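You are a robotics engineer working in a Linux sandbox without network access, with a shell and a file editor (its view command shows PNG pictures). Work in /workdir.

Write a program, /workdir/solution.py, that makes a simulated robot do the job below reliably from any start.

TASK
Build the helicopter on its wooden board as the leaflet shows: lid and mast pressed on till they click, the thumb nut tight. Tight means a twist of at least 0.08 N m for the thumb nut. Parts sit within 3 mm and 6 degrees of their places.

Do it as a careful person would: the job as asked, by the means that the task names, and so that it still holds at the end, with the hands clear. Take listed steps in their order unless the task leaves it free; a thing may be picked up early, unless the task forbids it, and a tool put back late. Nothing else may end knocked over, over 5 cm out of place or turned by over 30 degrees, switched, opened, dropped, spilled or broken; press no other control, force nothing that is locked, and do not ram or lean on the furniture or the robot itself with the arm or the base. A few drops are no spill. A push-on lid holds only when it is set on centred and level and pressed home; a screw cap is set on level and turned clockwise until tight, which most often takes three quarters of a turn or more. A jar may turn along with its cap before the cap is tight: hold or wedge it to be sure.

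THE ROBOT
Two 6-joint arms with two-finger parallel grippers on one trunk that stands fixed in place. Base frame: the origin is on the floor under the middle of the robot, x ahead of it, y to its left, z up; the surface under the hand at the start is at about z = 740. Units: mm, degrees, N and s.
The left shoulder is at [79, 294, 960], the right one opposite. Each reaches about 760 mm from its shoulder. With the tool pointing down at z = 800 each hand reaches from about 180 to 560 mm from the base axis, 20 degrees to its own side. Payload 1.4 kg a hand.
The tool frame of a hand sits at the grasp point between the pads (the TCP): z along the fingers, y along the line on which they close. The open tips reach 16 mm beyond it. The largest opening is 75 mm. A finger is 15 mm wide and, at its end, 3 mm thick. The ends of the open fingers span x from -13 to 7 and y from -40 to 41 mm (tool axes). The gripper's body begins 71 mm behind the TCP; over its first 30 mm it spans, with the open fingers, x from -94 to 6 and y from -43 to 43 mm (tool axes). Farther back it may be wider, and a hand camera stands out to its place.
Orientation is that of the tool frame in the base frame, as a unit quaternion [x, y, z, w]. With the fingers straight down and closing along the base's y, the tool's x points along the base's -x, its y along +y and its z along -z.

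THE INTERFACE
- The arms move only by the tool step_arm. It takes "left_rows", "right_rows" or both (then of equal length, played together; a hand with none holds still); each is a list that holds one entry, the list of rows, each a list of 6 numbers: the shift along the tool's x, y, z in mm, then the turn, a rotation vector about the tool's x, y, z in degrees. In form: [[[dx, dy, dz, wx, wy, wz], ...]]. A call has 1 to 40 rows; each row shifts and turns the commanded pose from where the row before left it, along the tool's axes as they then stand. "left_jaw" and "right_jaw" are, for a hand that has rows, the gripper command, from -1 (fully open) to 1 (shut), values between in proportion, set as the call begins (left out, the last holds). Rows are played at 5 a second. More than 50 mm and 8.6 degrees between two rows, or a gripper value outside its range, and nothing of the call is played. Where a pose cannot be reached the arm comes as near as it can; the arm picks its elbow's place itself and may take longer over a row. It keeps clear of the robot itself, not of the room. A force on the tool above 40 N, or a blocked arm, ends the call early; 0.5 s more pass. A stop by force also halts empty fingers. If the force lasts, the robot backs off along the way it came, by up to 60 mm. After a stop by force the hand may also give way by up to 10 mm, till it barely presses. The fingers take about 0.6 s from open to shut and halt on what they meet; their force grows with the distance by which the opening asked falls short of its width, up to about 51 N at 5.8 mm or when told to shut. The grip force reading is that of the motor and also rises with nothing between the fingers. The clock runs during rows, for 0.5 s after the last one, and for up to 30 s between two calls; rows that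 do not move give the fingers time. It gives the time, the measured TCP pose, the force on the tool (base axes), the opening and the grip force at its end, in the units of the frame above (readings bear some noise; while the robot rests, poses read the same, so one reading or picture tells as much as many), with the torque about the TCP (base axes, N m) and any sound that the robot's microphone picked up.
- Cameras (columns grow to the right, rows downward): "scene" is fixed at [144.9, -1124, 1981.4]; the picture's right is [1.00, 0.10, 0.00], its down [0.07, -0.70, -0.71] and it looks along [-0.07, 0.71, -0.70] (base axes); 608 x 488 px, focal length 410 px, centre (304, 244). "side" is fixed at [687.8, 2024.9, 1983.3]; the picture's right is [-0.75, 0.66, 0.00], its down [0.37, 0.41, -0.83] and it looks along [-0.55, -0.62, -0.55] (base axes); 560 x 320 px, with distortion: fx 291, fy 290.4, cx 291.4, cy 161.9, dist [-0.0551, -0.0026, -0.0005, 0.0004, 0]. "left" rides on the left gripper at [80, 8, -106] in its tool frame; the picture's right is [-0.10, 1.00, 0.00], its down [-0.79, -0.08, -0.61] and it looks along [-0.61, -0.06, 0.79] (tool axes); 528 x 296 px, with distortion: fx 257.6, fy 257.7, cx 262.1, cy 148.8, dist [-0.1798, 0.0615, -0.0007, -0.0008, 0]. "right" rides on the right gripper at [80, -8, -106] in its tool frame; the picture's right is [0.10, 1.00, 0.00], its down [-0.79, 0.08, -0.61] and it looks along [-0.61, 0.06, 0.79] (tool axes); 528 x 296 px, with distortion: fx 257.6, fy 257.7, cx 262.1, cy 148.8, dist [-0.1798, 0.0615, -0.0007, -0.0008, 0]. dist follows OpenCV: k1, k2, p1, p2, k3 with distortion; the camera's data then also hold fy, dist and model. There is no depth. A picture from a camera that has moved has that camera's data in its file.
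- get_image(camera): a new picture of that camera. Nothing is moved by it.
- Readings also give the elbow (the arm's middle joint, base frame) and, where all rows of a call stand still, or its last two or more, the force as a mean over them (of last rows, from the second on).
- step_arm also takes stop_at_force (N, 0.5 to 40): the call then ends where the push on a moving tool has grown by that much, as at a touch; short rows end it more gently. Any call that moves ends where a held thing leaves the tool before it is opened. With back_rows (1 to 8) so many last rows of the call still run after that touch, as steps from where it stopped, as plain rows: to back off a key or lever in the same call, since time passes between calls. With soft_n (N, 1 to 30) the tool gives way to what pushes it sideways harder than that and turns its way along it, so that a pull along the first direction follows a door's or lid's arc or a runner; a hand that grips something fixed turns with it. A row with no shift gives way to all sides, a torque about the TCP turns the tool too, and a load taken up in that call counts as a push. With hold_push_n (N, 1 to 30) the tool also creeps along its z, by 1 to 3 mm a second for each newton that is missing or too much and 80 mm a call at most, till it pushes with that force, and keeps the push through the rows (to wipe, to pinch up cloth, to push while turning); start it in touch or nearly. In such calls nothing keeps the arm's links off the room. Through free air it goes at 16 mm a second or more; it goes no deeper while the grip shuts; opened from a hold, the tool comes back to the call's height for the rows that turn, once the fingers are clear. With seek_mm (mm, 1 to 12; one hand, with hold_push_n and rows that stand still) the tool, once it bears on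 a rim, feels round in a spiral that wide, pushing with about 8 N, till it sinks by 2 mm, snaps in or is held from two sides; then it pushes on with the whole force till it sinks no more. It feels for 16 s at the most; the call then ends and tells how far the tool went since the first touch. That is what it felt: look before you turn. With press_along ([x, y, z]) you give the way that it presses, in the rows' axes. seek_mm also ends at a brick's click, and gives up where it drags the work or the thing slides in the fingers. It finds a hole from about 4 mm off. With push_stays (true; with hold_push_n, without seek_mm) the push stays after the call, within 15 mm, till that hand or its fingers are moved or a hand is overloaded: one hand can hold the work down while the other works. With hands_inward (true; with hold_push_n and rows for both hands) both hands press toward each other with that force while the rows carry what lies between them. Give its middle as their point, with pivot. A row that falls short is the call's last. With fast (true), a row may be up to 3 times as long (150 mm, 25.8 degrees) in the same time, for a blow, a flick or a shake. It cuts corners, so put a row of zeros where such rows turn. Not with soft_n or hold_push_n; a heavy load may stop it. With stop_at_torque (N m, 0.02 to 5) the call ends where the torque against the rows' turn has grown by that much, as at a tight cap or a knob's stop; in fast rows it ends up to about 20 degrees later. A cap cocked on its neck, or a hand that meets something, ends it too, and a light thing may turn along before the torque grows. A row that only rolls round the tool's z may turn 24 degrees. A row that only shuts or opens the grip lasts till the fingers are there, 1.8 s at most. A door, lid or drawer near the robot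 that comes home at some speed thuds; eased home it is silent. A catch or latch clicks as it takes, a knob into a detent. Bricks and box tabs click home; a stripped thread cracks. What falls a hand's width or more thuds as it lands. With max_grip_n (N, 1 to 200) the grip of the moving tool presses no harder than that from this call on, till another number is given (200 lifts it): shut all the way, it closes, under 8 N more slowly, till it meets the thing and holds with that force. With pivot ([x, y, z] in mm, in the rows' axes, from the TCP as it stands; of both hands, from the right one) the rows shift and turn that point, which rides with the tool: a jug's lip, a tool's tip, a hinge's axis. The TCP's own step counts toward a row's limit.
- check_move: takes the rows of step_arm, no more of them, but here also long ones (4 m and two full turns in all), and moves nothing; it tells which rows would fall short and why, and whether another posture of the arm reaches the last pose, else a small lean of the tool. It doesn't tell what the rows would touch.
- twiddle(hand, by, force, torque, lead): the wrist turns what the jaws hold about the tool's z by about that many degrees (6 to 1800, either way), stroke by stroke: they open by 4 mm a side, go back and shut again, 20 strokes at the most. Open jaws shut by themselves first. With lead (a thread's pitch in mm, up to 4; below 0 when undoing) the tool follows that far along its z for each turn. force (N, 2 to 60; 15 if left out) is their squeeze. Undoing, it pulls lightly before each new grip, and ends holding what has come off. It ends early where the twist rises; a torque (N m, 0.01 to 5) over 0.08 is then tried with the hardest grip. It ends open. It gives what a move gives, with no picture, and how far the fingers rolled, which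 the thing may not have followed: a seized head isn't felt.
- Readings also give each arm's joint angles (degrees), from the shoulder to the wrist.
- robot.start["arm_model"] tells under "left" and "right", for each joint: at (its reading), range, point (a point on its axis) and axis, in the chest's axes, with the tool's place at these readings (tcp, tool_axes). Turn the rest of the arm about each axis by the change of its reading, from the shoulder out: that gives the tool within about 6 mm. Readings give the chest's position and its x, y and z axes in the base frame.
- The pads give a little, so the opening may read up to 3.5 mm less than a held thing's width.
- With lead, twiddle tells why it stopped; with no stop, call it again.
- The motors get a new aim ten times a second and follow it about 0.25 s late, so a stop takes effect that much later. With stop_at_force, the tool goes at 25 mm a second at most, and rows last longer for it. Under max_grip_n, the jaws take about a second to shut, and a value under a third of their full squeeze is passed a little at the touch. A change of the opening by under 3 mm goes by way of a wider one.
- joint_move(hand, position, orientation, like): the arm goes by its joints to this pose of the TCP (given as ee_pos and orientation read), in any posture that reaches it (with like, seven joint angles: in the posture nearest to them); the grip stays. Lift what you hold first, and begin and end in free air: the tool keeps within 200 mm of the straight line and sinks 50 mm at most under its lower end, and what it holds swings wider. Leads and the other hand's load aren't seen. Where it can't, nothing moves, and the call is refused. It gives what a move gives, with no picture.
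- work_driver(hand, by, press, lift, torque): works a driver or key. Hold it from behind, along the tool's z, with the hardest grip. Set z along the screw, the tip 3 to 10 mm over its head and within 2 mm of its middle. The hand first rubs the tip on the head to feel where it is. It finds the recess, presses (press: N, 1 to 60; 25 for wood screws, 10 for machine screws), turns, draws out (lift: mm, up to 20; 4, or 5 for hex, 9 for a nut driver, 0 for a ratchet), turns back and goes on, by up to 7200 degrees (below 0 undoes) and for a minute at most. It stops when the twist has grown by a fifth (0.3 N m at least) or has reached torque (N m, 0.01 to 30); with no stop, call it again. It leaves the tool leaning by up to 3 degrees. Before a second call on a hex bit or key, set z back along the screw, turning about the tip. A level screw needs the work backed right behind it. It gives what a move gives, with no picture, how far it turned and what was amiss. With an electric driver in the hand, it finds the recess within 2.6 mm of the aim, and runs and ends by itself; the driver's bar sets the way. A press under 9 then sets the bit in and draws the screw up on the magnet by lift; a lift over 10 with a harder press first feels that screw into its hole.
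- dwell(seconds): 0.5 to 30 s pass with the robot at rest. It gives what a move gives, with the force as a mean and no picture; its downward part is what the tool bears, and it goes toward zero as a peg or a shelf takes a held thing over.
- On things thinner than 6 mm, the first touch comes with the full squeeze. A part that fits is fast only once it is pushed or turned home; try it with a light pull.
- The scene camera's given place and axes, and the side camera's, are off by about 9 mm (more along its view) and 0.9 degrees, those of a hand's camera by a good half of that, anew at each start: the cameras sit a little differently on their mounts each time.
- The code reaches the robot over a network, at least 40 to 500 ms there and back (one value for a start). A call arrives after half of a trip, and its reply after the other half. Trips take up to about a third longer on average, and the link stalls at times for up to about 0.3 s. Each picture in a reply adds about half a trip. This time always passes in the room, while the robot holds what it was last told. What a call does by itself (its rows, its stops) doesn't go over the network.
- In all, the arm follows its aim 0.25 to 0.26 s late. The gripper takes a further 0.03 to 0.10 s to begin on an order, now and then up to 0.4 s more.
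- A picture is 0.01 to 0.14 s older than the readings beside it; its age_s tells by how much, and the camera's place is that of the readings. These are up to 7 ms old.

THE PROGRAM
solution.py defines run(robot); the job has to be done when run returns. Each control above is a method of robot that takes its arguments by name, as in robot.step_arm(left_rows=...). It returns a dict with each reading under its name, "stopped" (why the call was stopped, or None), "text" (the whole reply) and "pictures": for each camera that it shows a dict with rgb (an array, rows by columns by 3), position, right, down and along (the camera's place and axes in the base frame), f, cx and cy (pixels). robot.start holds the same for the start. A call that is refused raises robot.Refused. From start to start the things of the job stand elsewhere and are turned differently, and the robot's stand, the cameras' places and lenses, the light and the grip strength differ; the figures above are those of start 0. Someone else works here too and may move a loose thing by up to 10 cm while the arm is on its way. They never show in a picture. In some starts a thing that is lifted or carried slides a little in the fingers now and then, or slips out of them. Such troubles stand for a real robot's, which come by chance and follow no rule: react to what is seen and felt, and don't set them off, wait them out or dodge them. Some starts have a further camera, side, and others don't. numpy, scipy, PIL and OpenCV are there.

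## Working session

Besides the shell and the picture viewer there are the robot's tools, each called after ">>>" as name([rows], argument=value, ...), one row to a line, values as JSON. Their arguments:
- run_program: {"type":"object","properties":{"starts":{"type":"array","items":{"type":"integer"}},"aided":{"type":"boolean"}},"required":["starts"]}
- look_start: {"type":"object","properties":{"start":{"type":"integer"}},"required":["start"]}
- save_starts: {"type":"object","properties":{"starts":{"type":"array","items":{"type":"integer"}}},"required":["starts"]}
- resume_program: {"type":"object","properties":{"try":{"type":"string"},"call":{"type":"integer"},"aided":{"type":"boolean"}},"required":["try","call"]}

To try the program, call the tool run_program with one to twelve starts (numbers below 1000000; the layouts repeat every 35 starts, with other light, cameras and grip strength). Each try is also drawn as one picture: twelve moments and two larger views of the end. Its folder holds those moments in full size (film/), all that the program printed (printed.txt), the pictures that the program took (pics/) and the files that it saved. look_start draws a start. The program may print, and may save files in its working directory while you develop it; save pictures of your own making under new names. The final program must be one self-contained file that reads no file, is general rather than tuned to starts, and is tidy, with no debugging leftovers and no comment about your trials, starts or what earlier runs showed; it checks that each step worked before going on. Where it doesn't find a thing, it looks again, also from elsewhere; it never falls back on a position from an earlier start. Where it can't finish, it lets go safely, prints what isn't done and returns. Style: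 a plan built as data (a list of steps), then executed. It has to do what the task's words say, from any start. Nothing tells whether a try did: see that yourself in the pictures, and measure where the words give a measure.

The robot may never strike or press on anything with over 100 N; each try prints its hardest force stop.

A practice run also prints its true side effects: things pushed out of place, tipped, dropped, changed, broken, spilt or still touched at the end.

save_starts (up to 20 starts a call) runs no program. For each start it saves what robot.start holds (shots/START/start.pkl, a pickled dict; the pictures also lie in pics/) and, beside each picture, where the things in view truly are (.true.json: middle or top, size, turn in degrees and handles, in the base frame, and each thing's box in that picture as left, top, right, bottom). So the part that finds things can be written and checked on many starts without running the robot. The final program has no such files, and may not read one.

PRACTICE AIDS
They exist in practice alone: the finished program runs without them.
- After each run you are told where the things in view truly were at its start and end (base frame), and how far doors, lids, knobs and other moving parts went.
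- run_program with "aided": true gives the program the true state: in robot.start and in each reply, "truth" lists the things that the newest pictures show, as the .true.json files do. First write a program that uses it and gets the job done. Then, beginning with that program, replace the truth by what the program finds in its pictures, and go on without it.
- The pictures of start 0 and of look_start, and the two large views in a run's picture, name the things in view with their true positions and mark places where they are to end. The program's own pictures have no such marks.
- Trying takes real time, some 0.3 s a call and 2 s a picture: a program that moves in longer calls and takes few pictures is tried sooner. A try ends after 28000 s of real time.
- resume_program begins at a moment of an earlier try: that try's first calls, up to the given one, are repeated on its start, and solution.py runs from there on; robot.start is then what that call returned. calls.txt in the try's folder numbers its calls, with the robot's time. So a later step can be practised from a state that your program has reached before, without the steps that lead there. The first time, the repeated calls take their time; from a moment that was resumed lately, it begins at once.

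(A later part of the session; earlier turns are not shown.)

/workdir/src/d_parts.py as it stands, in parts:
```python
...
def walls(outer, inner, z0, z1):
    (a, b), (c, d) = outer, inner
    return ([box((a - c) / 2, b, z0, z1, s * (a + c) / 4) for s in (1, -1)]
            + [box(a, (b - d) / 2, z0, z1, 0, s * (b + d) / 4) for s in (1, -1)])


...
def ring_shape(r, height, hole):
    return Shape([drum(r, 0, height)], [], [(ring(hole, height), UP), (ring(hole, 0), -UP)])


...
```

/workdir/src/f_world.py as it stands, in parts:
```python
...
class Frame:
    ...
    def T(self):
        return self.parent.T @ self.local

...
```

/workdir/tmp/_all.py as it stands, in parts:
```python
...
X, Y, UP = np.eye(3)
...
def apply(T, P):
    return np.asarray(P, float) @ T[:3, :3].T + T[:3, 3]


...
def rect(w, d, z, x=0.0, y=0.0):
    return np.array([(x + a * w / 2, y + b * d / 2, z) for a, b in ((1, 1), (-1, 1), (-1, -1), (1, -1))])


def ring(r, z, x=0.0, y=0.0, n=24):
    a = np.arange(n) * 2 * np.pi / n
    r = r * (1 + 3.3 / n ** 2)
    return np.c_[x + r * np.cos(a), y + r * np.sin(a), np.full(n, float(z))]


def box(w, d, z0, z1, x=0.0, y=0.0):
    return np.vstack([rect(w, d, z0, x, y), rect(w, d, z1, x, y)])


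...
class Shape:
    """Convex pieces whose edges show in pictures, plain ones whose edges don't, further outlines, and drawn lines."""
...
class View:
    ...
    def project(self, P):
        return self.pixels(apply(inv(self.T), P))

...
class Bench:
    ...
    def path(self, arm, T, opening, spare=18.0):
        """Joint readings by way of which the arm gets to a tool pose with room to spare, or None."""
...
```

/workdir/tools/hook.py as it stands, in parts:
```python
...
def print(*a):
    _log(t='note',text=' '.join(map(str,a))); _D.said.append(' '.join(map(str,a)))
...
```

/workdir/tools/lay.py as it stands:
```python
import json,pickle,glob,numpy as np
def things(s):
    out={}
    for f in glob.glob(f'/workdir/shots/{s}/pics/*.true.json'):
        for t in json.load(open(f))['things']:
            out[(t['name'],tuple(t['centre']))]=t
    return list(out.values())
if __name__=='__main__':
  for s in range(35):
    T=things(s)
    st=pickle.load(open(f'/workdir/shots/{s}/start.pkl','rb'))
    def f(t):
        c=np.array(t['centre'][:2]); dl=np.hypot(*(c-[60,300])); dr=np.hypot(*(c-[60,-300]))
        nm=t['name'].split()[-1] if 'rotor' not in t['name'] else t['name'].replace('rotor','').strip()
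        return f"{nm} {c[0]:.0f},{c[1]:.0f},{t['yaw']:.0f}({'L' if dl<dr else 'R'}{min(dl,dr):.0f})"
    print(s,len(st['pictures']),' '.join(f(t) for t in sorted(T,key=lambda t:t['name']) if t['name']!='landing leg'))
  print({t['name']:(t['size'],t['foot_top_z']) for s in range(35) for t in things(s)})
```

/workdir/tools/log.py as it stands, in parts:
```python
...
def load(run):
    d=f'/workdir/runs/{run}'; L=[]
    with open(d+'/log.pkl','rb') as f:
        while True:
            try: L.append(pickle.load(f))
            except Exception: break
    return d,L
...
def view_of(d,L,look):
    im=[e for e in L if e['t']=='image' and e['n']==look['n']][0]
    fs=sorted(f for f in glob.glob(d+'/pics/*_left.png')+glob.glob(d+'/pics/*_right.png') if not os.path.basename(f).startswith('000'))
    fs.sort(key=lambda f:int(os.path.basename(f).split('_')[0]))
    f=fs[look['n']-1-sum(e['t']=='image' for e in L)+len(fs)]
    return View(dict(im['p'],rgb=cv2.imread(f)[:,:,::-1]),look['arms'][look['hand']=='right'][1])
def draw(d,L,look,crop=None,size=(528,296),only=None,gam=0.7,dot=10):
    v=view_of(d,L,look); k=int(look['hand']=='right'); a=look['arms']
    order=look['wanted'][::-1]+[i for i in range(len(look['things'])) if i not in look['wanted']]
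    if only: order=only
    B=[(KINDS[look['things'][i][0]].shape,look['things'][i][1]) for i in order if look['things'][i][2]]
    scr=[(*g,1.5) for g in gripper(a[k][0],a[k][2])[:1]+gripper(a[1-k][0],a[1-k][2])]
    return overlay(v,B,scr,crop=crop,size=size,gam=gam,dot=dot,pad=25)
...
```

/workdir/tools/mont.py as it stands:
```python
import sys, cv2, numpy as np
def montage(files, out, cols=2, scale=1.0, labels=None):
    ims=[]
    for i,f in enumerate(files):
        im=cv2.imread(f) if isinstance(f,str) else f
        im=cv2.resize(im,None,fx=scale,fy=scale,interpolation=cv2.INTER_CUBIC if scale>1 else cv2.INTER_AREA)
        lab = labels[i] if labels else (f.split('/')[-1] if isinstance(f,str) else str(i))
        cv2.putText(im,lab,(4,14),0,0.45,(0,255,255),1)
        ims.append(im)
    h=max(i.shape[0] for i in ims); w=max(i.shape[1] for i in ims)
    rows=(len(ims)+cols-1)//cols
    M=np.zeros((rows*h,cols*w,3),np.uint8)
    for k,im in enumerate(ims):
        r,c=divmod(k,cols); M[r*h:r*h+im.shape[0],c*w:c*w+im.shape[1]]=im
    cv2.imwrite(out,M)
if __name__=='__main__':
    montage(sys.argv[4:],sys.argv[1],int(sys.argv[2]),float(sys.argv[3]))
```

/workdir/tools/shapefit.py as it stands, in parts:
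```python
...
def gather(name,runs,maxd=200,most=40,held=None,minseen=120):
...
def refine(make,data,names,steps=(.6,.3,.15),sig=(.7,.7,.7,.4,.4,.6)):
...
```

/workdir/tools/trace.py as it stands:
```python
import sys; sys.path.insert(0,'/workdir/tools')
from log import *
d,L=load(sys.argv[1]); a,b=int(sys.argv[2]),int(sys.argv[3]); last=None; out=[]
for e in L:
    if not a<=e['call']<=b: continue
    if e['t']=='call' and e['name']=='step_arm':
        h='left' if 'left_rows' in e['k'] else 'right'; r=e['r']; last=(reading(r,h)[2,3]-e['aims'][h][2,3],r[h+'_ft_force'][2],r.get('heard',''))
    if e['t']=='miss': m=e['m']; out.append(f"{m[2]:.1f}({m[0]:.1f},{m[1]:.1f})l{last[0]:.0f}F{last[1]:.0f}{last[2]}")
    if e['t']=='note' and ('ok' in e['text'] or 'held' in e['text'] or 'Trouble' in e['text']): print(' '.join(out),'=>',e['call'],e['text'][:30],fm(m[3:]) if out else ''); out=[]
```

>>> resume_program(try="013_start8", call=883, aided=true)

```text
start 8: the program ran to its end; ended at 1395 s after 246 calls; force stops 0; side effects: none; picture: runs/014_start8/film.png
truly, at the start (base frame, mm): fuselage middle [226.0, -141.0, 762.0], turned 0.0 degrees; flight cell middle [350.0, 365.0, 765.0], turned -45.0 degrees; flight cell middle [508.0, 396.0, 765.0], turned -20.0 degrees; landing leg middle [477.0, 258.0, 789.0], turned -166.0 degrees; landing leg middle [486.0, 221.0, 789.0], turned -166.0 degrees; landing leg middle [495.0, 184.0, 789.0], turned -166.0 degrees; landing leg middle [504.0, 147.0, 789.0], turned -166.0 degrees; red rotor middle [505.0, -334.0, 748.0], turned -90.0 degrees; mast spacer middle [346.0, 168.0, 748.0], turned 8.0 degrees; blue rotor middle [394.0, -306.0, 748.0], turned 95.0 degrees; solar panel middle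 [287.0, -417.0, 748.0], turned 158.0 degrees; fuselage lid middle [258.0, 405.0, 757.0], turned 66.0 degrees; rotor mast middle [604.0, -349.0, 802.0], turned 96.0 degrees; thumb nut middle [608.0, -79.0, 747.0], turned 78.0 degrees; build board middle [415.0, -20.0, 765.0], turned -90.0 degrees; leg holder middle [538.0, 215.0, 787.0], turned -76.0 degrees
truly, at the end (base frame, mm): flight cell middle [414.0, -9.0, 811.0], turned -90.0 degrees; flight cell middle [414.0, -31.0, 811.0], turned -90.0 degrees; landing leg middle [368.0, -67.0, 809.0], turned -135.0 degrees; landing leg middle [462.0, -67.0, 809.0], turned -45.0 degrees; red rotor middle [415.0, -20.0, 882.0], turned 106.0 degrees; blue rotor middle [415.0, -20.0, 914.0], turned 33.0 degrees; mast spacer middle [415.0, -20.0, 898.0], turned -179.0 degrees; solar panel middle [415.0, -20.0, 946.0], turned -89.0 degrees; fuselage lid middle [415.0, -20.0, 837.0], turned -90.0 degrees; rotor mast middle [415.0, -20.0, 904.0], turned -180.0 degrees; thumb nut middle [608.0, -79.0, 747.0], turned 78.0 degrees; leg holder middle [541.0, 213.0, 787.0], turned -77.0 degrees
last step [-14] calls 1129 pics 64 t 1395 cpu 56 troubles 6 held 9 | Not done: nut
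```

```bash
cd /workdir; python tools/log.py 014_start8 0 2000 n; python tools/trace.py 014_start8 880 1130
```

```text
883 ## plan spacer right cost 1.8 drop 6 tilt 24 pad [ 0.  0. 11.] relay None cpu 4
893 ## plan spacer right cost -3.2 drop 6 tilt 24 pad [-1. -0. 11.] relay None cpu 0
917 ## The spacer was held up 38.6 mm above its place.
936 ## The spacer was held up 39.9 mm above its place.
952 ## The spacer was held up 39.3 mm above its place.
971 ## The spacer was held up 39.6 mm above its place.
987 ## The spacer was held up 39.5 mm above its place.
990 ## Trouble: the spacer does not go in.
990 ## plan spacer right cost -3.4 drop 3 tilt 24 pad [-2. -1. 13.] relay None cpu 0
1008 ## The spacer was held up 38.2 mm above its place.
1024 ## The spacer was held up 39.4 mm above its place.
1040 ## The spacer was held up 36.7 mm above its place.
1062 ## The spacer was held up 38.9 mm above its place.
1090 ## 12 spacer ok t=1312 pics=51 cpu=26
1090 ## plan panel right cost 0.4 drop 0 tilt 24 pad [ 0.  0. 15.] relay None cpu 0
1099 ## plan panel right cost -3.5 drop 3 tilt 24 pad [ 0. -0. 14.] relay None cpu 0
1127 ## 13 panel ok t=1360 pics=64 cpu=30
1127 ## plan nut right cost 1.8 drop 0 tilt 24 pad [ 0.  0. 11.] relay None cpu 1
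1128 ## Trouble: the right arm finds no free way.
1128 ## plan nut right cost 1.8 drop 0 tilt 24 pad [ 0.  0. 11.] relay None cpu 1
1128 ## Trouble: the right arm finds no free way.
1128 ## plan nut right cost 1.8 drop 0 tilt 24 pad [ 0.  0. 11.] relay None cpu 1
1128 ## Trouble: the right arm finds no free way.
1128 ## plan nut right cost 1.8 drop 0 tilt 24 pad [ 0.  0. 11.] relay None cpu 1
1128 ## Trouble: the right arm finds no free way.
1128 ## plan nut right cost 1.8 drop 0 tilt 24 pad [ 0.  0. 11.] relay None cpu 1
1128 ## Trouble: the right arm finds no free way.
1128 ## 14 nut FAILED t=1368 pics=64 cpu=56
1128 ## Not done: nut
49.5(-0.5,1.2)l-0F-1 48.4(-0.1,-1.0)l-1F0 47.1(-0.9,0.2)l-3F2 47.1(0.1,-0.2)l-1F0 44.7(0.0,-0.3)l-2F1 42.9(-0.2,-0.1)l-1F1 41.6(0.1,0.1)l-1F2 39.6(2.2,0.2)l6F10pop 38.6(9.1,2.2)l11F16 => 917 The spacer was held up 38.6 mm 1.1 -3.1 -0.0
47.4(-1.1,0.9)l-1F1 46.1(-0.3,-0.6)l-2F2 45.3(-0.9,-0.4)l-2F1 44.3(-0.1,0.2)l-1F2 42.2(0.6,0.4)l-1F3 41.8(0.5,0.9)l0F5 40.1(6.8,1.9)l8F13 39.9(10.5,3.3)l13F15 => 936 The spacer was held up 39.9 mm 1.0 -3.9 -0.0
48.1(-0.3,0.1)l0F1 45.3(-0.7,0.4)l-0F1 43.6(-0.7,0.7)l-0F2 42.0(-1.1,0.7)l0F1 41.3(0.6,1.3)l2F6 40.1(7.5,2.5)l10F13 39.3(11.1,3.5)l14F16 => 952 The spacer was held up 39.3 mm 0.8 -3.8 -0.0
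46.7(-1.1,0.7)l-3F1 48.3(-0.5,0.2)l-2F1 45.2(-0.8,-0.0)l-3F1 43.6(-1.1,0.4)l-2F1 42.0(-0.4,-0.2)l-2F4 41.7(-0.1,0.2)l-0F4 40.1(4.5,1.7)l7F9 39.6(9.7,2.1)l12F14 => 971 The spacer was held up 39.6 mm 0.7 -3.3 -0.0
48.4(-0.3,0.4)l-3F1 49.3(1.3,0.9)l0F1 45.7(0.6,0.0)l-2F1 43.5(0.4,0.1)l-2F2 41.9(0.6,0.7)l-1F3 40.2(2.7,2.7)l6F10 39.5(5.1,2.4)l10F14 => 987 The spacer was held up 39.5 mm 1.1 -2.4 0.0
 => 990 Trouble: the spacer does not g 
47.8(-0.2,-0.4)l-2F1 47.2(0.3,0.4)l-1F-1 45.2(-0.1,0.5)l-1F1 43.0(-0.1,-0.2)l-1F1 41.0(-0.1,-0.2)l-1F1 39.0(1.0,1.6)l6F10 38.2(4.0,2.8)l11F17 => 1008 The spacer was held up 38.2 mm 1.4 -1.6 0.0
47.5(-0.3,-0.2)l-5F-2 49.0(0.6,0.6)l-2F-3 48.0(0.6,0.5)l-1F2 44.4(-0.8,0.1)l-2F1 41.8(-0.8,0.5)l-3F2 39.9(1.2,1.3)l4F12 39.4(4.5,2.8)l9F14 => 1024 The spacer was held up 39.4 mm 1.3 -2.0 0.0
47.6(-0.2,-0.2)l-3F2 48.1(0.5,-0.7)l-1F-0 46.9(-0.1,-0.3)l0F1 44.4(0.0,-0.0)l-0F2 42.0(0.1,-0.1)l-1F2 38.1(1.8,0.3)l4F7 36.7(3.5,2.2)l10F17 => 1040 The spacer was held up 36.7 mm 1.6 -1.7 -0.0
48.0(-0.2,0.9)l-3F-1 46.9(-0.6,-1.0)l-4F2 48.4(-0.6,-0.4)l-2F2 47.5(1.0,-0.2)l-1F0 44.6(0.3,-0.6)l-2F1 42.0(-0.3,-0.2)l-3F1 40.9(0.4,-0.5)l-2F5 39.1(2.1,1.0)l6F12 38.9(7.7,5.7)l12F16 => 1062 The spacer was held up 38.9 mm 1.9 -2.3 0.0
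47.6(-1.0,-0.5)l-3F1 48.1(0.3,-0.0)l-3F1 46.5(-0.1,0.2)l-2F2 44.1(0.2,0.6)l-3F2 42.3(-0.0,0.6)l-2F3 41.9(0.1,1.7)l-1F4 40.4(3.1,3.3)l7F11 30.5(2.1,3.1)l2F1 20.4(2.5,3.0)l1F1 11.1(2.7,2.5)l2F1 5.7(2.0,3.1)l0F1 8.0(2.3,2.4)l0F1 2.0(0.1,-0.6)l-3F-1 => 1090 12 spacer ok t=1312 pics=51 cp 0.9 -0.1 -0.0
32.7(-0.6,0.5)l-3F0 32.4(-0.3,-0.4)l-3F2 31.1(-0.2,0.5)l-2F0 27.7(-0.7,0.3)l-3F0 27.4(-0.2,0.7)l-2F1 24.1(-0.1,-0.1)l-3F2 15.1(-0.7,0.3)l-3F0 7.2(0.2,-0.2)l-2F0 4.2(0.3,-0.2)l-2F1 5.0(0.6,-0.2)l-2F1 2.2(-0.2,0.3)l-3F-1 => 1127 13 panel ok t=1360 pics=64 cpu -0.0 0.5 -0.3
 => 1128 Trouble: the right arm finds n 
 => 1128 Trouble: the right arm finds n 
 => 1128 Trouble: the right arm finds n 
 => 1128 Trouble: the right arm finds n 
 => 1128 Trouble: the right arm finds n 
```

View /workdir/runs/014_start8/film.png

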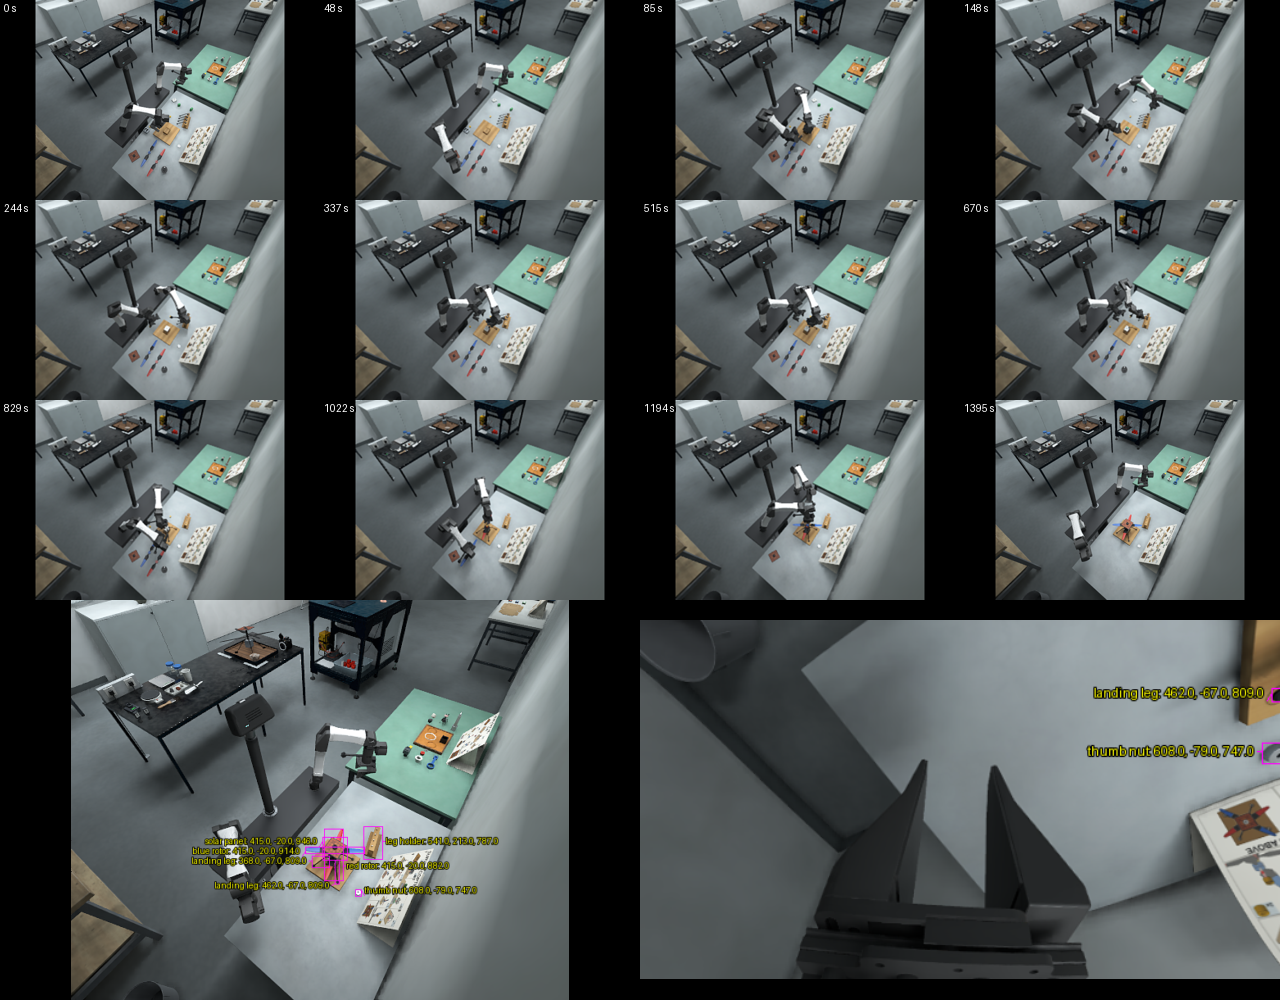

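```bash
cd /workdir; export OMP_NUM_THREADS=1 OPENBLAS_NUM_THREADS=1; python tools/log.py 014_start8 893 937 f | cut -c1-150; cat tools/dev.py; python - <<'EOF'
import sys; sys.path.insert(0,'/workdir/tools')
from log import *
d,L=load('014_start8'); looks=[e for e in L if e['t']=='look' and 900<e['call']<935]
print([(e['call'],e['hand']) for e in looks])
ims=[]
for e in looks[2:8]:
    v=view_of(d,L,e); m=[t for t in e['things'] if t[0]=='mast'][0][1]
    uv=v.project(apply(m,[(0,0,126)]))[0]; x,y=int(uv[0]),int(uv[1])
    ims.append(draw(d,L,e,crop=(x-32,y-32,x+32,y+32),size=(420,420),dot=10))
montage(ims,'/workdir/tmp/m.png',3,1,[f"{e['call']} {e['hand']}" for e in looks[2:8]])
EOF
```

```text
893   r spacer10 True m0.53 n71 s2 step 0.2 0.1 -1.2 -0.2 0.6 -0.0 sig 1.0 0.4 0.9 0.9 1.4 0.9
895   r spacer10 True m0.60 n70 s2 step 0.6 0.2 -0.5 0.2 -0.6 -0.0 sig 0.7 0.3 0.5 0.8 0.9 0.9
897   l mast4 True m0.52 n113 s0 step -0.0 0.0 -0.1 0.0 -0.0 -0.0 sig 0.4 0.5 0.3 0.1 0.1 1.1
897   l spacer10 False m0.02 n32 s0 step 0.3 0.1 -0.3 -0.0 -0.0 0.0 sig 0.7 0.6 0.6 0.7 0.7 0.9
900   r spacer10 True m0.58 n71 s1 step 0.1 0.2 -0.2 0.2 -0.1 -0.0 sig 0.7 0.3 0.5 0.7 0.8 0.9
901   l spacer10 False m0.02 n26 s0 step 0.4 0.1 -0.3 -0.0 -0.1 -0.0 sig 0.7 0.5 0.6 0.6 0.6 0.9
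901   r spacer10 True m0.65 n71 s1 step 1.9 0.8 -1.1 0.7 -0.6 0.2 sig 3.3 1.2 3.0 3.2 7.7 2.2
901   l spacer10 False m0.08 n28 s1 step 0.9 0.3 -0.6 -0.0 -0.2 0.0 sig 1.2 0.7 0.9 1.2 1.0 2.2
903   r spacer10 True m0.62 n71 s0 step 0.2 0.1 -0.1 0.0 0.0 0.0 sig 1.2 0.5 0.8 1.2 1.1 2.2
904   l spacer10 False m0.06 n29 s5 step 2.1 0.6 -1.6 -0.3 -0.5 0.1 sig 1.0 0.6 0.7 0.9 0.8 2.2
904   r spacer10 True m0.64 n71 s0 step 0.3 0.1 -0.2 0.2 0.0 -0.0 sig 3.5 1.2 3.1 3.2 7.7 3.0
904   l spacer10 False m0.16 n30 s7 step 3.2 0.9 -2.2 -0.2 -0.9 0.2 sig 1.2 0.6 0.9 1.2 1.0 2.9
922   r spacer10 True m0.62 n71 s0 step 0.3 0.1 -0.2 -0.1 -0.1 0.1 sig 1.2 0.5 0.8 1.2 1.1 2.9
923   l spacer10 False m0.07 n28 s0 step -0.3 -0.1 0.2 0.0 0.1 -0.0 sig 1.0 0.6 0.7 0.9 0.8 2.8
923   r spacer10 True m0.62 n71 s0 step 0.0 0.0 -0.1 -0.1 0.1 0.2 sig 3.5 1.3 3.1 3.2 7.7 3.5
923   l spacer10 False m0.07 n28 s0 step -0.4 -0.1 0.2 0.0 0.1 -0.0 sig 1.3 0.6 0.9 1.2 1.1 3.3
925   r spacer10 True m0.63 n70 s0 step -0.7 -0.2 0.4 0.0 0.2 0.1 sig 1.3 0.5 0.9 1.2 1.2 3.3
926   l spacer10 False m0.15 n32 s6 step 2.3 0.6 -1.6 -0.4 -0.6 0.3 sig 1.0 0.5 0.7 0.9 0.8 3.3
926   r spacer10 True m0.68 n71 s0 step -1.3 -0.3 0.8 0.2 0.6 0.3 sig 3.5 1.3 3.1 3.2 7.7 3.9
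926   l spacer10 False m0.01 n28 s0 step 0.2 0.1 -0.1 -0.0 -0.0 0.0 sig 1.2 0.6 0.8 1.2 1.0 3.7
import sys,glob,pickle,json,os,time
sys.path.insert(0,'/workdir/tools')
_src=''.join(open(f).read() for f in sorted(glob.glob('/workdir/src/*.py')))
_f=f'/workdir/tmp/_all.py'
open(_f,'w').write(_src)
exec(compile(_src,_f,'exec'))
from mont import montage
from lay import things
np.set_printoptions(precision=2,suppress=True,linewidth=200)
def camT(p): return pose(p['position'],Rotation.from_matrix(np.c_[p['right'],p['down'],p['along']]).as_matrix())
def rd(r,h): return pose(r[h+'_ee_pos'],Rotation.from_quat(r[h+'_orientation']).as_matrix())
def start(s): return pickle.load(open(f'/workdir/shots/{s}/start.pkl','rb'))
def overlay(view,bodies,screens=(),scale=3,crop=None,gam=0.7,pad=15,size=None,dot=12):
    E=[Edges(view,s,T,[(a,b,-.15) for a,b in bodies if b is not T]+list(screens),most=700) for s,T in bodies]
    im=(255*(view.rgb[:,:,::-1]/255)**gam).astype(np.uint8)
    x0=y0=0
    if crop is True:
        uv=np.vstack([e.uv for e in E[:1]])
        if len(uv)==0: uv=np.array([[0,0],[500,290]])
        lo=np.maximum(uv.min(0)-pad,0).astype(int); hi=np.minimum(uv.max(0)+pad,view.size).astype(int); crop=(*lo,*hi)
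    if crop: x0,y0,x1,y1=crop; im=im[y0:y1,x0:x1]
    if size: scale=min(size[0]/im.shape[1],size[1]/im.shape[0])
    im=cv2.resize(im,None,fx=scale,fy=scale,interpolation=cv2.INTER_CUBIC)
    cols=[(0,0,255),(0,255,0),(255,0,255),(255,255,0),(0,255,255),(255,0,0)]
    for k,e in enumerate(E):
        for u,v in (e.uv-(x0,y0)+0.5)*scale-0.5: cv2.circle(im,(int(u*16),int(v*16)),dot,cols[k%6],-1,cv2.LINE_AA,4)
    return im
[(901, 'left'), (903, 'right'), (904, 'left'), (922, 'right'), (923, 'left'), (925, 'right'), (926, 'left')]
```

View /workdir/tmp/m.png

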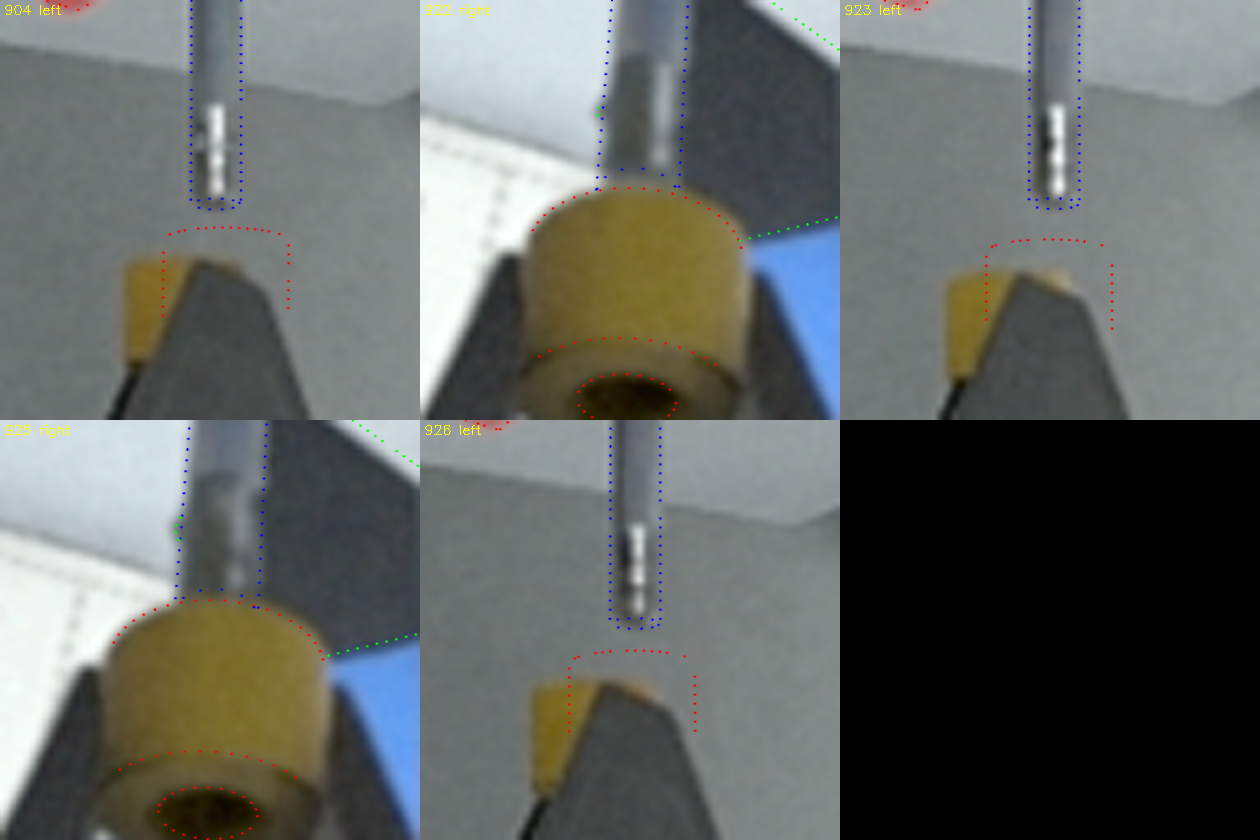

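```bash
cd /workdir; export OMP_NUM_THREADS=1 OPENBLAS_NUM_THREADS=1; python - <<'EOF'
import sys; sys.path.insert(0,'/workdir/tools')
from log import *
ims=[];lab=[]
d,L=load('013_start2')
for e in [e for e in L if e['t']=='look' and e['call'] in (66,68,73)]:
    ims.append(draw(d,L,e,crop=True,size=(420,330),dot=10)); lab.append(f"2:{e['call']}")
d,L=load('013_start8')
bad=[e for e in L if e['t']=='fit' and e['name']=='blue rotor' and e['ok'] is False]
print([(e['call'],round(e['match'],2),e['seen']) for e in bad])
W=[e for e in L if e['t']=='look' and False in e['out']]
print([(e['call'],e['things'][e['wanted'][-1]][0]) for e in W])
for e in [e for e in W if e['things'][e['wanted'][-1]][0]=='blue rotor'][:3]:
    ims.append(draw(d,L,e,crop=True,size=(420,330),dot=10)); lab.append(f"8:{e['call']}")
montage(ims,'/workdir/tmp/m.png',3,1,lab)
import collections
for r in ('2','3','29','8','13','16'):
    d,L=load('013_start'+r); wanted={(e['n'],i) for e in L if e['t']=='look' for i in e['wanted']}
    M=collections.defaultdict(list)
    for e in L:
        if e['t']=='fit' and (e['n'],e['i']) in wanted and e['seen']>=18: M[e['name']].append(e['match'])
    print(r,{k:tuple(np.percentile(v,(10,50)).round(2).tolist()) for k,v in M.items()})
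EOF
```

```text
[(847, np.float64(0.3), 319)]
[(823, 'spacer'), (827, 'spacer'), (830, 'spacer'), (845, 'spacer'), (847, 'blue rotor'), (898, 'spacer')]
2 {'fuselage': (0.49, 0.56), 'board': (0.58, 0.58), 'cell': (0.3, 0.58)}
3 {'fuselage': (0.4, 0.46), 'board': (0.44, 0.44), 'cell': (0.58, 0.66), 'lid': (0.48, 0.52), 'leg': (0.45, 0.7), 'holder': (0.65, 0.65)}
29 {'fuselage': (0.43, 0.5), 'board': (0.55, 0.55), 'cell': (0.55, 0.62), 'lid': (0.46, 0.54), 'leg': (0.42, 0.62), 'holder': (0.48, 0.53)}
8 {'fuselage': (0.43, 0.48), 'board': (0.51, 0.51), 'cell': (0.52, 0.6), 'lid': (0.46, 0.52), 'leg': (0.39, 0.6), 'holder': (0.67, 0.73), 'mast': (0.46, 0.51), 'red rotor': (0.44, 0.57), 'spacer': (0.15, 0.5), 'blue rotor': (0.4, 0.51)}
13 {'fuselage': (0.44, 0.48), 'board': (0.5, 0.5), 'cell': (0.51, 0.63), 'lid': (0.43, 0.51), 'leg': (0.37, 0.48), 'holder': (0.63, 0.64)}
16 {'fuselage': (0.43, 0.49), 'board': (0.6, 0.6), 'cell': (0.51, 0.69), 'lid': (0.47, 0.51), 'leg': (0.42, 0.7), 'holder': (0.65, 0.65)}
```

View /workdir/tmp/m.png

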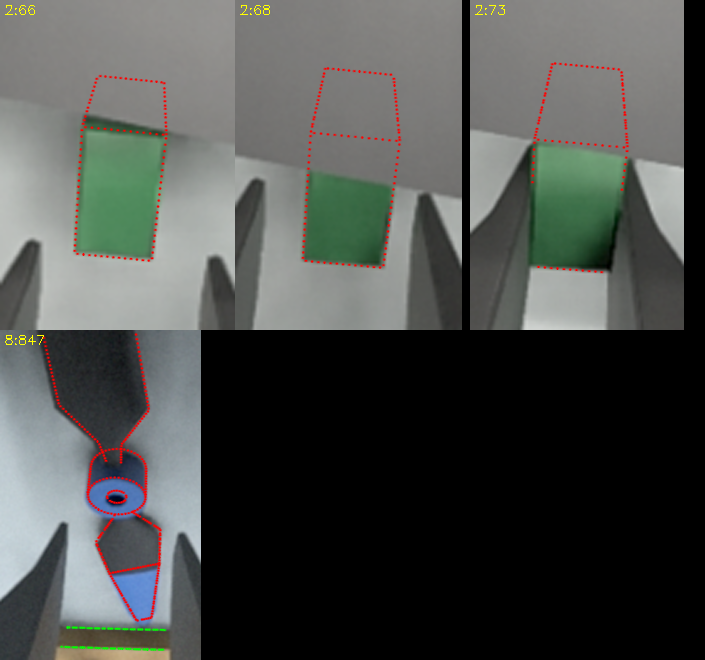

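```bash
cd /workdir; export OMP_NUM_THREADS=1 OPENBLAS_NUM_THREADS=1; python - <<'EOF'
import sys; sys.path.insert(0,'/workdir/tools')
from log import *
for r in ('013_start3','013_start8','014_start8'):
    d,L=load(r); last={}
    for e in L:
        if e['t']=='image' and e['truth']:
            for t in e['truth']:
                z=t['centre'][2]
                if last.get(t['name'],[None])[-1]!=z and t['name'] in ('fuselage','fuselage lid','rotor mast'): last.setdefault(t['name'],[]).append(z)
    print(r,last)
    lk=[e for e in L if e['t']=='look'][-1]
    print([(n,round(T[2,3],1)) for n,T,k,b in lk['things'] if b or n=='board'])
print({t['name']:t['size'] for e in L if e['t']=='image' for t in e['truth']})
print([t for t in e['truth'] if t['name']=='rotor mast'] if e.get('truth') else '')
EOF
cat tools/shapefit.py tmp/legfit.py
```

```text
013_start3 {'fuselage': [762.0, 785.0, 832.0, 831.0, 818.0, 811.0, 804.0], 'fuselage lid': [757.0, 779.0, 876.0, 862.0, 858.0, 838.0], 'rotor mast': [802.0]}
[('board', np.float64(738.6)), ('fuselage', np.float64(782.5)), ('lid', np.float64(820.8)), ('cell', np.float64(785.9)), ('cell', np.float64(786.2))]
013_start8 {'fuselage': [762.0, 781.0, 836.0, 818.0, 814.0, 804.0], 'fuselage lid': [757.0, 780.0, 877.0, 876.0, 859.0, 857.0, 838.0], 'rotor mast': [802.0, 828.0, 941.0, 927.0, 928.0, 923.0, 904.0]}
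[('board', np.float64(738.9)), ('fuselage', np.float64(783.1)), ('lid', np.float64(821.2)), ('mast', np.float64(844.5)), ('red rotor', np.float64(876.8)), ('blue rotor', np.float64(907.6)), ('cell', np.float64(786.7)), ('cell', np.float64(786.3)), ('spacer', np.float64(891.0)), ('leg', np.float64(761.2)), ('leg', np.float64(761.5)), ('leg', np.float64(760.9)), ('leg', np.float64(761.3))]
014_start8 {'fuselage': [804.0], 'fuselage lid': [838.0, 837.0, 838.0, 837.0], 'rotor mast': [904.0]}
[('board', np.float64(738.9)), ('fuselage', np.float64(783.1)), ('lid', np.float64(821.2)), ('mast', np.float64(844.4)), ('red rotor', np.float64(876.9)), ('blue rotor', np.float64(907.8)), ('cell', np.float64(786.7)), ('spacer', np.float64(924.0)), ('cell', np.float64(786.3)), ('spacer', np.float64(891.0)), ('leg', np.float64(761.2)), ('leg', np.float64(761.6)), ('leg', np.float64(760.9)), ('leg', np.float64(761.3))]
{'fuselage': [56.0, 46.0, 44.0], 'flight cell': [19.0, 32.0, 50.0], 'landing leg': [103.0, 16.0, 98.0], 'red rotor': [300.0, 34.0, 16.0], 'mast spacer': [20.0, 20.0, 16.0], 'blue rotor': [300.0, 34.0, 16.0], 'solar panel': [90.0, 90.0, 16.0], 'fuselage lid': [56.0, 46.0, 35.0], 'rotor mast': [58.0, 58.0, 124.0], 'thumb nut': [28.0, 28.0, 14.0], 'build board': [220.0, 220.0, 50.0], 'leg holder': [160.0, 70.0, 95.0]}

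"""shapefit.py name run,run,.. : refines a shape's default parameters on logged pictures"""
import sys,inspect; sys.path.insert(0,'/workdir/tools')
from log import *
def gather(name,runs,maxd=200,most=40,held=None,minseen=120):
    data=[]
    for run in runs:
        d,L=load(run); last={}
        oks={(e['n'],e['i']):e for e in L if e['t']=='fit' and e['ok'] and e['name']==name}
        for e in L:
            if e['t']!='look': continue
            k=int(e['hand']=='right'); a=e['arms']
            for i,t in enumerate(e['things']):
                f=oks.get((e['n'],i))
                if not f or f['seen']<minseen: continue
                c=apply(inv(a[k][1])@t[1],(0,0,KINDS[name].socket+8))
                if norm(c)>maxd or (held is False and t[1][2,3]>745 and not t[3]): continue
                if any(norm(gap(x,inv(a[k][1])@t[1]))<14 for x in last.get(i,[])): continue
                last.setdefault(i,[]).append(inv(a[k][1])@t[1]); data.append((run,d,L,e,i,norm(c)))
    rng=np.random.default_rng(0); out=[]
    for j in rng.permutation(len(data))[:most]:
        run,d,L,e,i,dist=data[j]; k=int(e['hand']=='right'); a=e['arms']; v=view_of(d,L,e); T=e['things'][i][1]
        scr=[(*g,1.5) for g in gripper(a[k][0],a[k][2])[:1]+gripper(a[1-k][0],a[1-k][2])]+[(KINDS[x[0]].shape,x[1],.3) for m,x in enumerate(e['things']) if x[2] and m!=i and norm(x[1][:3,3]-T[:3,3])<130]
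        out.append([v,T,scr,f"{run[4:]} {e['call']} d{dist:.0f}"])
    return out
def refine(make,data,names,steps=(.6,.3,.15),sig=(.7,.7,.7,.4,.4,.6)):
    p={k:v.default for k,v in inspect.signature(make).parameters.items()}; D=np.diag(sig)**2
    def score(p):
        s=make(**p); tot=0
        for v,T,scr,_ in data:
            f=Fit(v,s,T,D,scr,start=T)
            if f.seen:
                E=Edges(v,s,f.T,scr); E.measure(1.5); tot+=E.residuals(0.6)[1].mean()
        return tot/len(data)
    best=score(p); print('start',round(best,4),flush=True)
    for st in steps:
        for n in names:
            for sg in (1,-1):
                moved=False
                while True:
                    q=dict(p); q[n]+=sg*st; c=score(q)
                    if c<=best+2e-4: break
                    p,best,moved=q,c,True
                if moved: break
        print(round(best,4),{n:round(p[n],2) for n in names},flush=True)
    return p
import sys; sys.path.insert(0,'/workdir/tools')
from shapefit import *
def leg(side=14.5, hole=7.6, h0=82.0, h1=98.0, neck_w=8.3, neck_x=13.3, z0=86.7, z1=96.3, r=2.8, knee_x=25.0, knee_z=91.5, ankle_x=88.5, ankle_z=5.0, foot_x=88.5, foot_r=7.8, foot_z=3.5):
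    knee = (knee_x, 0, knee_z)
    return Shape([box(side, side, h0, h1), box(neck_x - side / 2, neck_w, z0, z1, (neck_x + side / 2) / 2),
                  drum(foot_r, 0, foot_z, foot_x, n=16), rod(r, (neck_x, 0, knee_z), knee), rod(r, knee, (ankle_x, 0, ankle_z))],
                 [], [(rect(hole, hole, h1), UP), (rect(hole, hole, h0), -UP)])
data=gather('leg',['013_start8','013_start13','013_start3','012_start3','013_start16'],185,36,held=False); print(len(data))
p=refine(leg,data,['side','r','knee_x','knee_z','h0','h1','hole','neck_w','neck_x','z0','z1','ankle_x','foot_x','foot_r','foot_z'],(.5,.25))
s=leg(**p); ims=[]
data.sort(key=lambda x:int(x[3].split('d')[-1]))
for v,T,scr,lab in data[:12]:
    f=Fit(v,s,T,np.diag((.7,.7,.7,.4,.4,.6))**2,scr,start=T); c=v.project(apply(T,(10,0,88))); r=38
    ims.append(overlay(v,[(s,f.T)],scr,crop=tuple(int(max(x,0)) for x in (c[0]-r,c[1]-r*.8,c[0]+r,c[1]+r*.8)),size=(400,320),dot=12,gam=.5))
montage(ims,'/workdir/tmp/m.png',4,1,[x[3] for x in data[:12]])
```

```bash
cd /workdir; export OMP_NUM_THREADS=1 OPENBLAS_NUM_THREADS=1; cat > tmp/fit2.py <<'EOF'
import sys; sys.path.insert(0,'/workdir/tools')
from shapefit import *
if sys.argv[1]=='board':
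    def board(t=21.8,top=50.0,ox=55.8,oy=65.7,px=47.4,py=57.7,floor=44.0,low=5.2,side=220.,cr=12.,cd=157.5):
        outer,pocket=(ox,oy),(px,py)
        lines = [(rect(*size, z), UP) for size, z in ((pocket, top), (outer, top), (outer, t), (pocket, floor))]
        lines += [(np.array(line), UP) for line in zip(rect(*outer, t), rect(*outer, top))]
        circles = [(ring(cr, t, x, y), UP) for x, y, _ in rect(cd, cd, 0)]
        return Shape([box(side, side, low, t)], walls(outer, pocket, t, top) + [box(*outer, t, floor)], lines, circles, skin=6.0)
    data=gather('board',['013_start8','013_start13','013_start3','013_start16','013_start29'],330,36,minseen=200); print(len(data))
    refine(board,data,['top','floor','low','ox','oy','px','py','cr','cd'],(1,.4))
else:
    data=gather('mast',['013_start8','014_start8'],300,30,minseen=60); print(len(data))
    refine(mast_shape,data,['side','z0','z1','boss','z2','r','top'],(.8,.3))
    def sp(r=10.,height=16.,hole=4.4): return ring_shape(r,height,hole)
    data=gather('spacer',['013_start8','014_start8'],260,30,minseen=45); print(len(data))
    refine(sp,data,['height','hole'],(.5,.25))
    data=gather('lid',['013_start8','013_start13','013_start3'],220,30,minseen=150); print(len(data))
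    refine(lid_shape,data,['top','side','radius','peg','middle_side','middle'],(.5,.25))
EOF
(python tmp/fit2.py board > tmp/o1.txt 2>&1 &) ; python tmp/fit2.py mast; sleep 5; cat tmp/o1.txt
```

```text
21
start 0.4436
0.4565 {'side': 20.2, 'z0': 16.0, 'z1': 18.2, 'boss': 14.0, 'z2': 31.6, 'r': 3.95, 'top': 123.6}
0.4727 {'side': 20.2, 'z0': 16.0, 'z1': 18.2, 'boss': 13.4, 'z2': 31.6, 'r': 3.95, 'top': 123.6}
15
start 0.4283
0.5089 {'height': 15.0, 'hole': 3.9}
0.5149 {'height': 15.0, 'hole': 4.15}
30
start 0.405
0.4532 {'top': 21.0, 'side': 7.0, 'radius': 22.7, 'peg': 33.8, 'middle_side': 8.0, 'middle': 33.0}
0.4605 {'top': 21.0, 'side': 6.75, 'radius': 22.7, 'peg': 33.8, 'middle_side': 8.0, 'middle': 32.75}
36
start 0.5115
0.5779 {'top': 51.0, 'floor': 44.0, 'low': 6.2, 'ox': 56.8, 'oy': 66.7, 'px': 45.4, 'py': 55.7, 'cr': 12.0, 'cd': 158.5}
0.5816 {'top': 51.0, 'floor': 44.4, 'low': 5.8, 'ox': 56.8, 'oy': 66.7, 'px': 45.4, 'py': 56.1, 'cr': 12.0, 'cd': 158.5}
```

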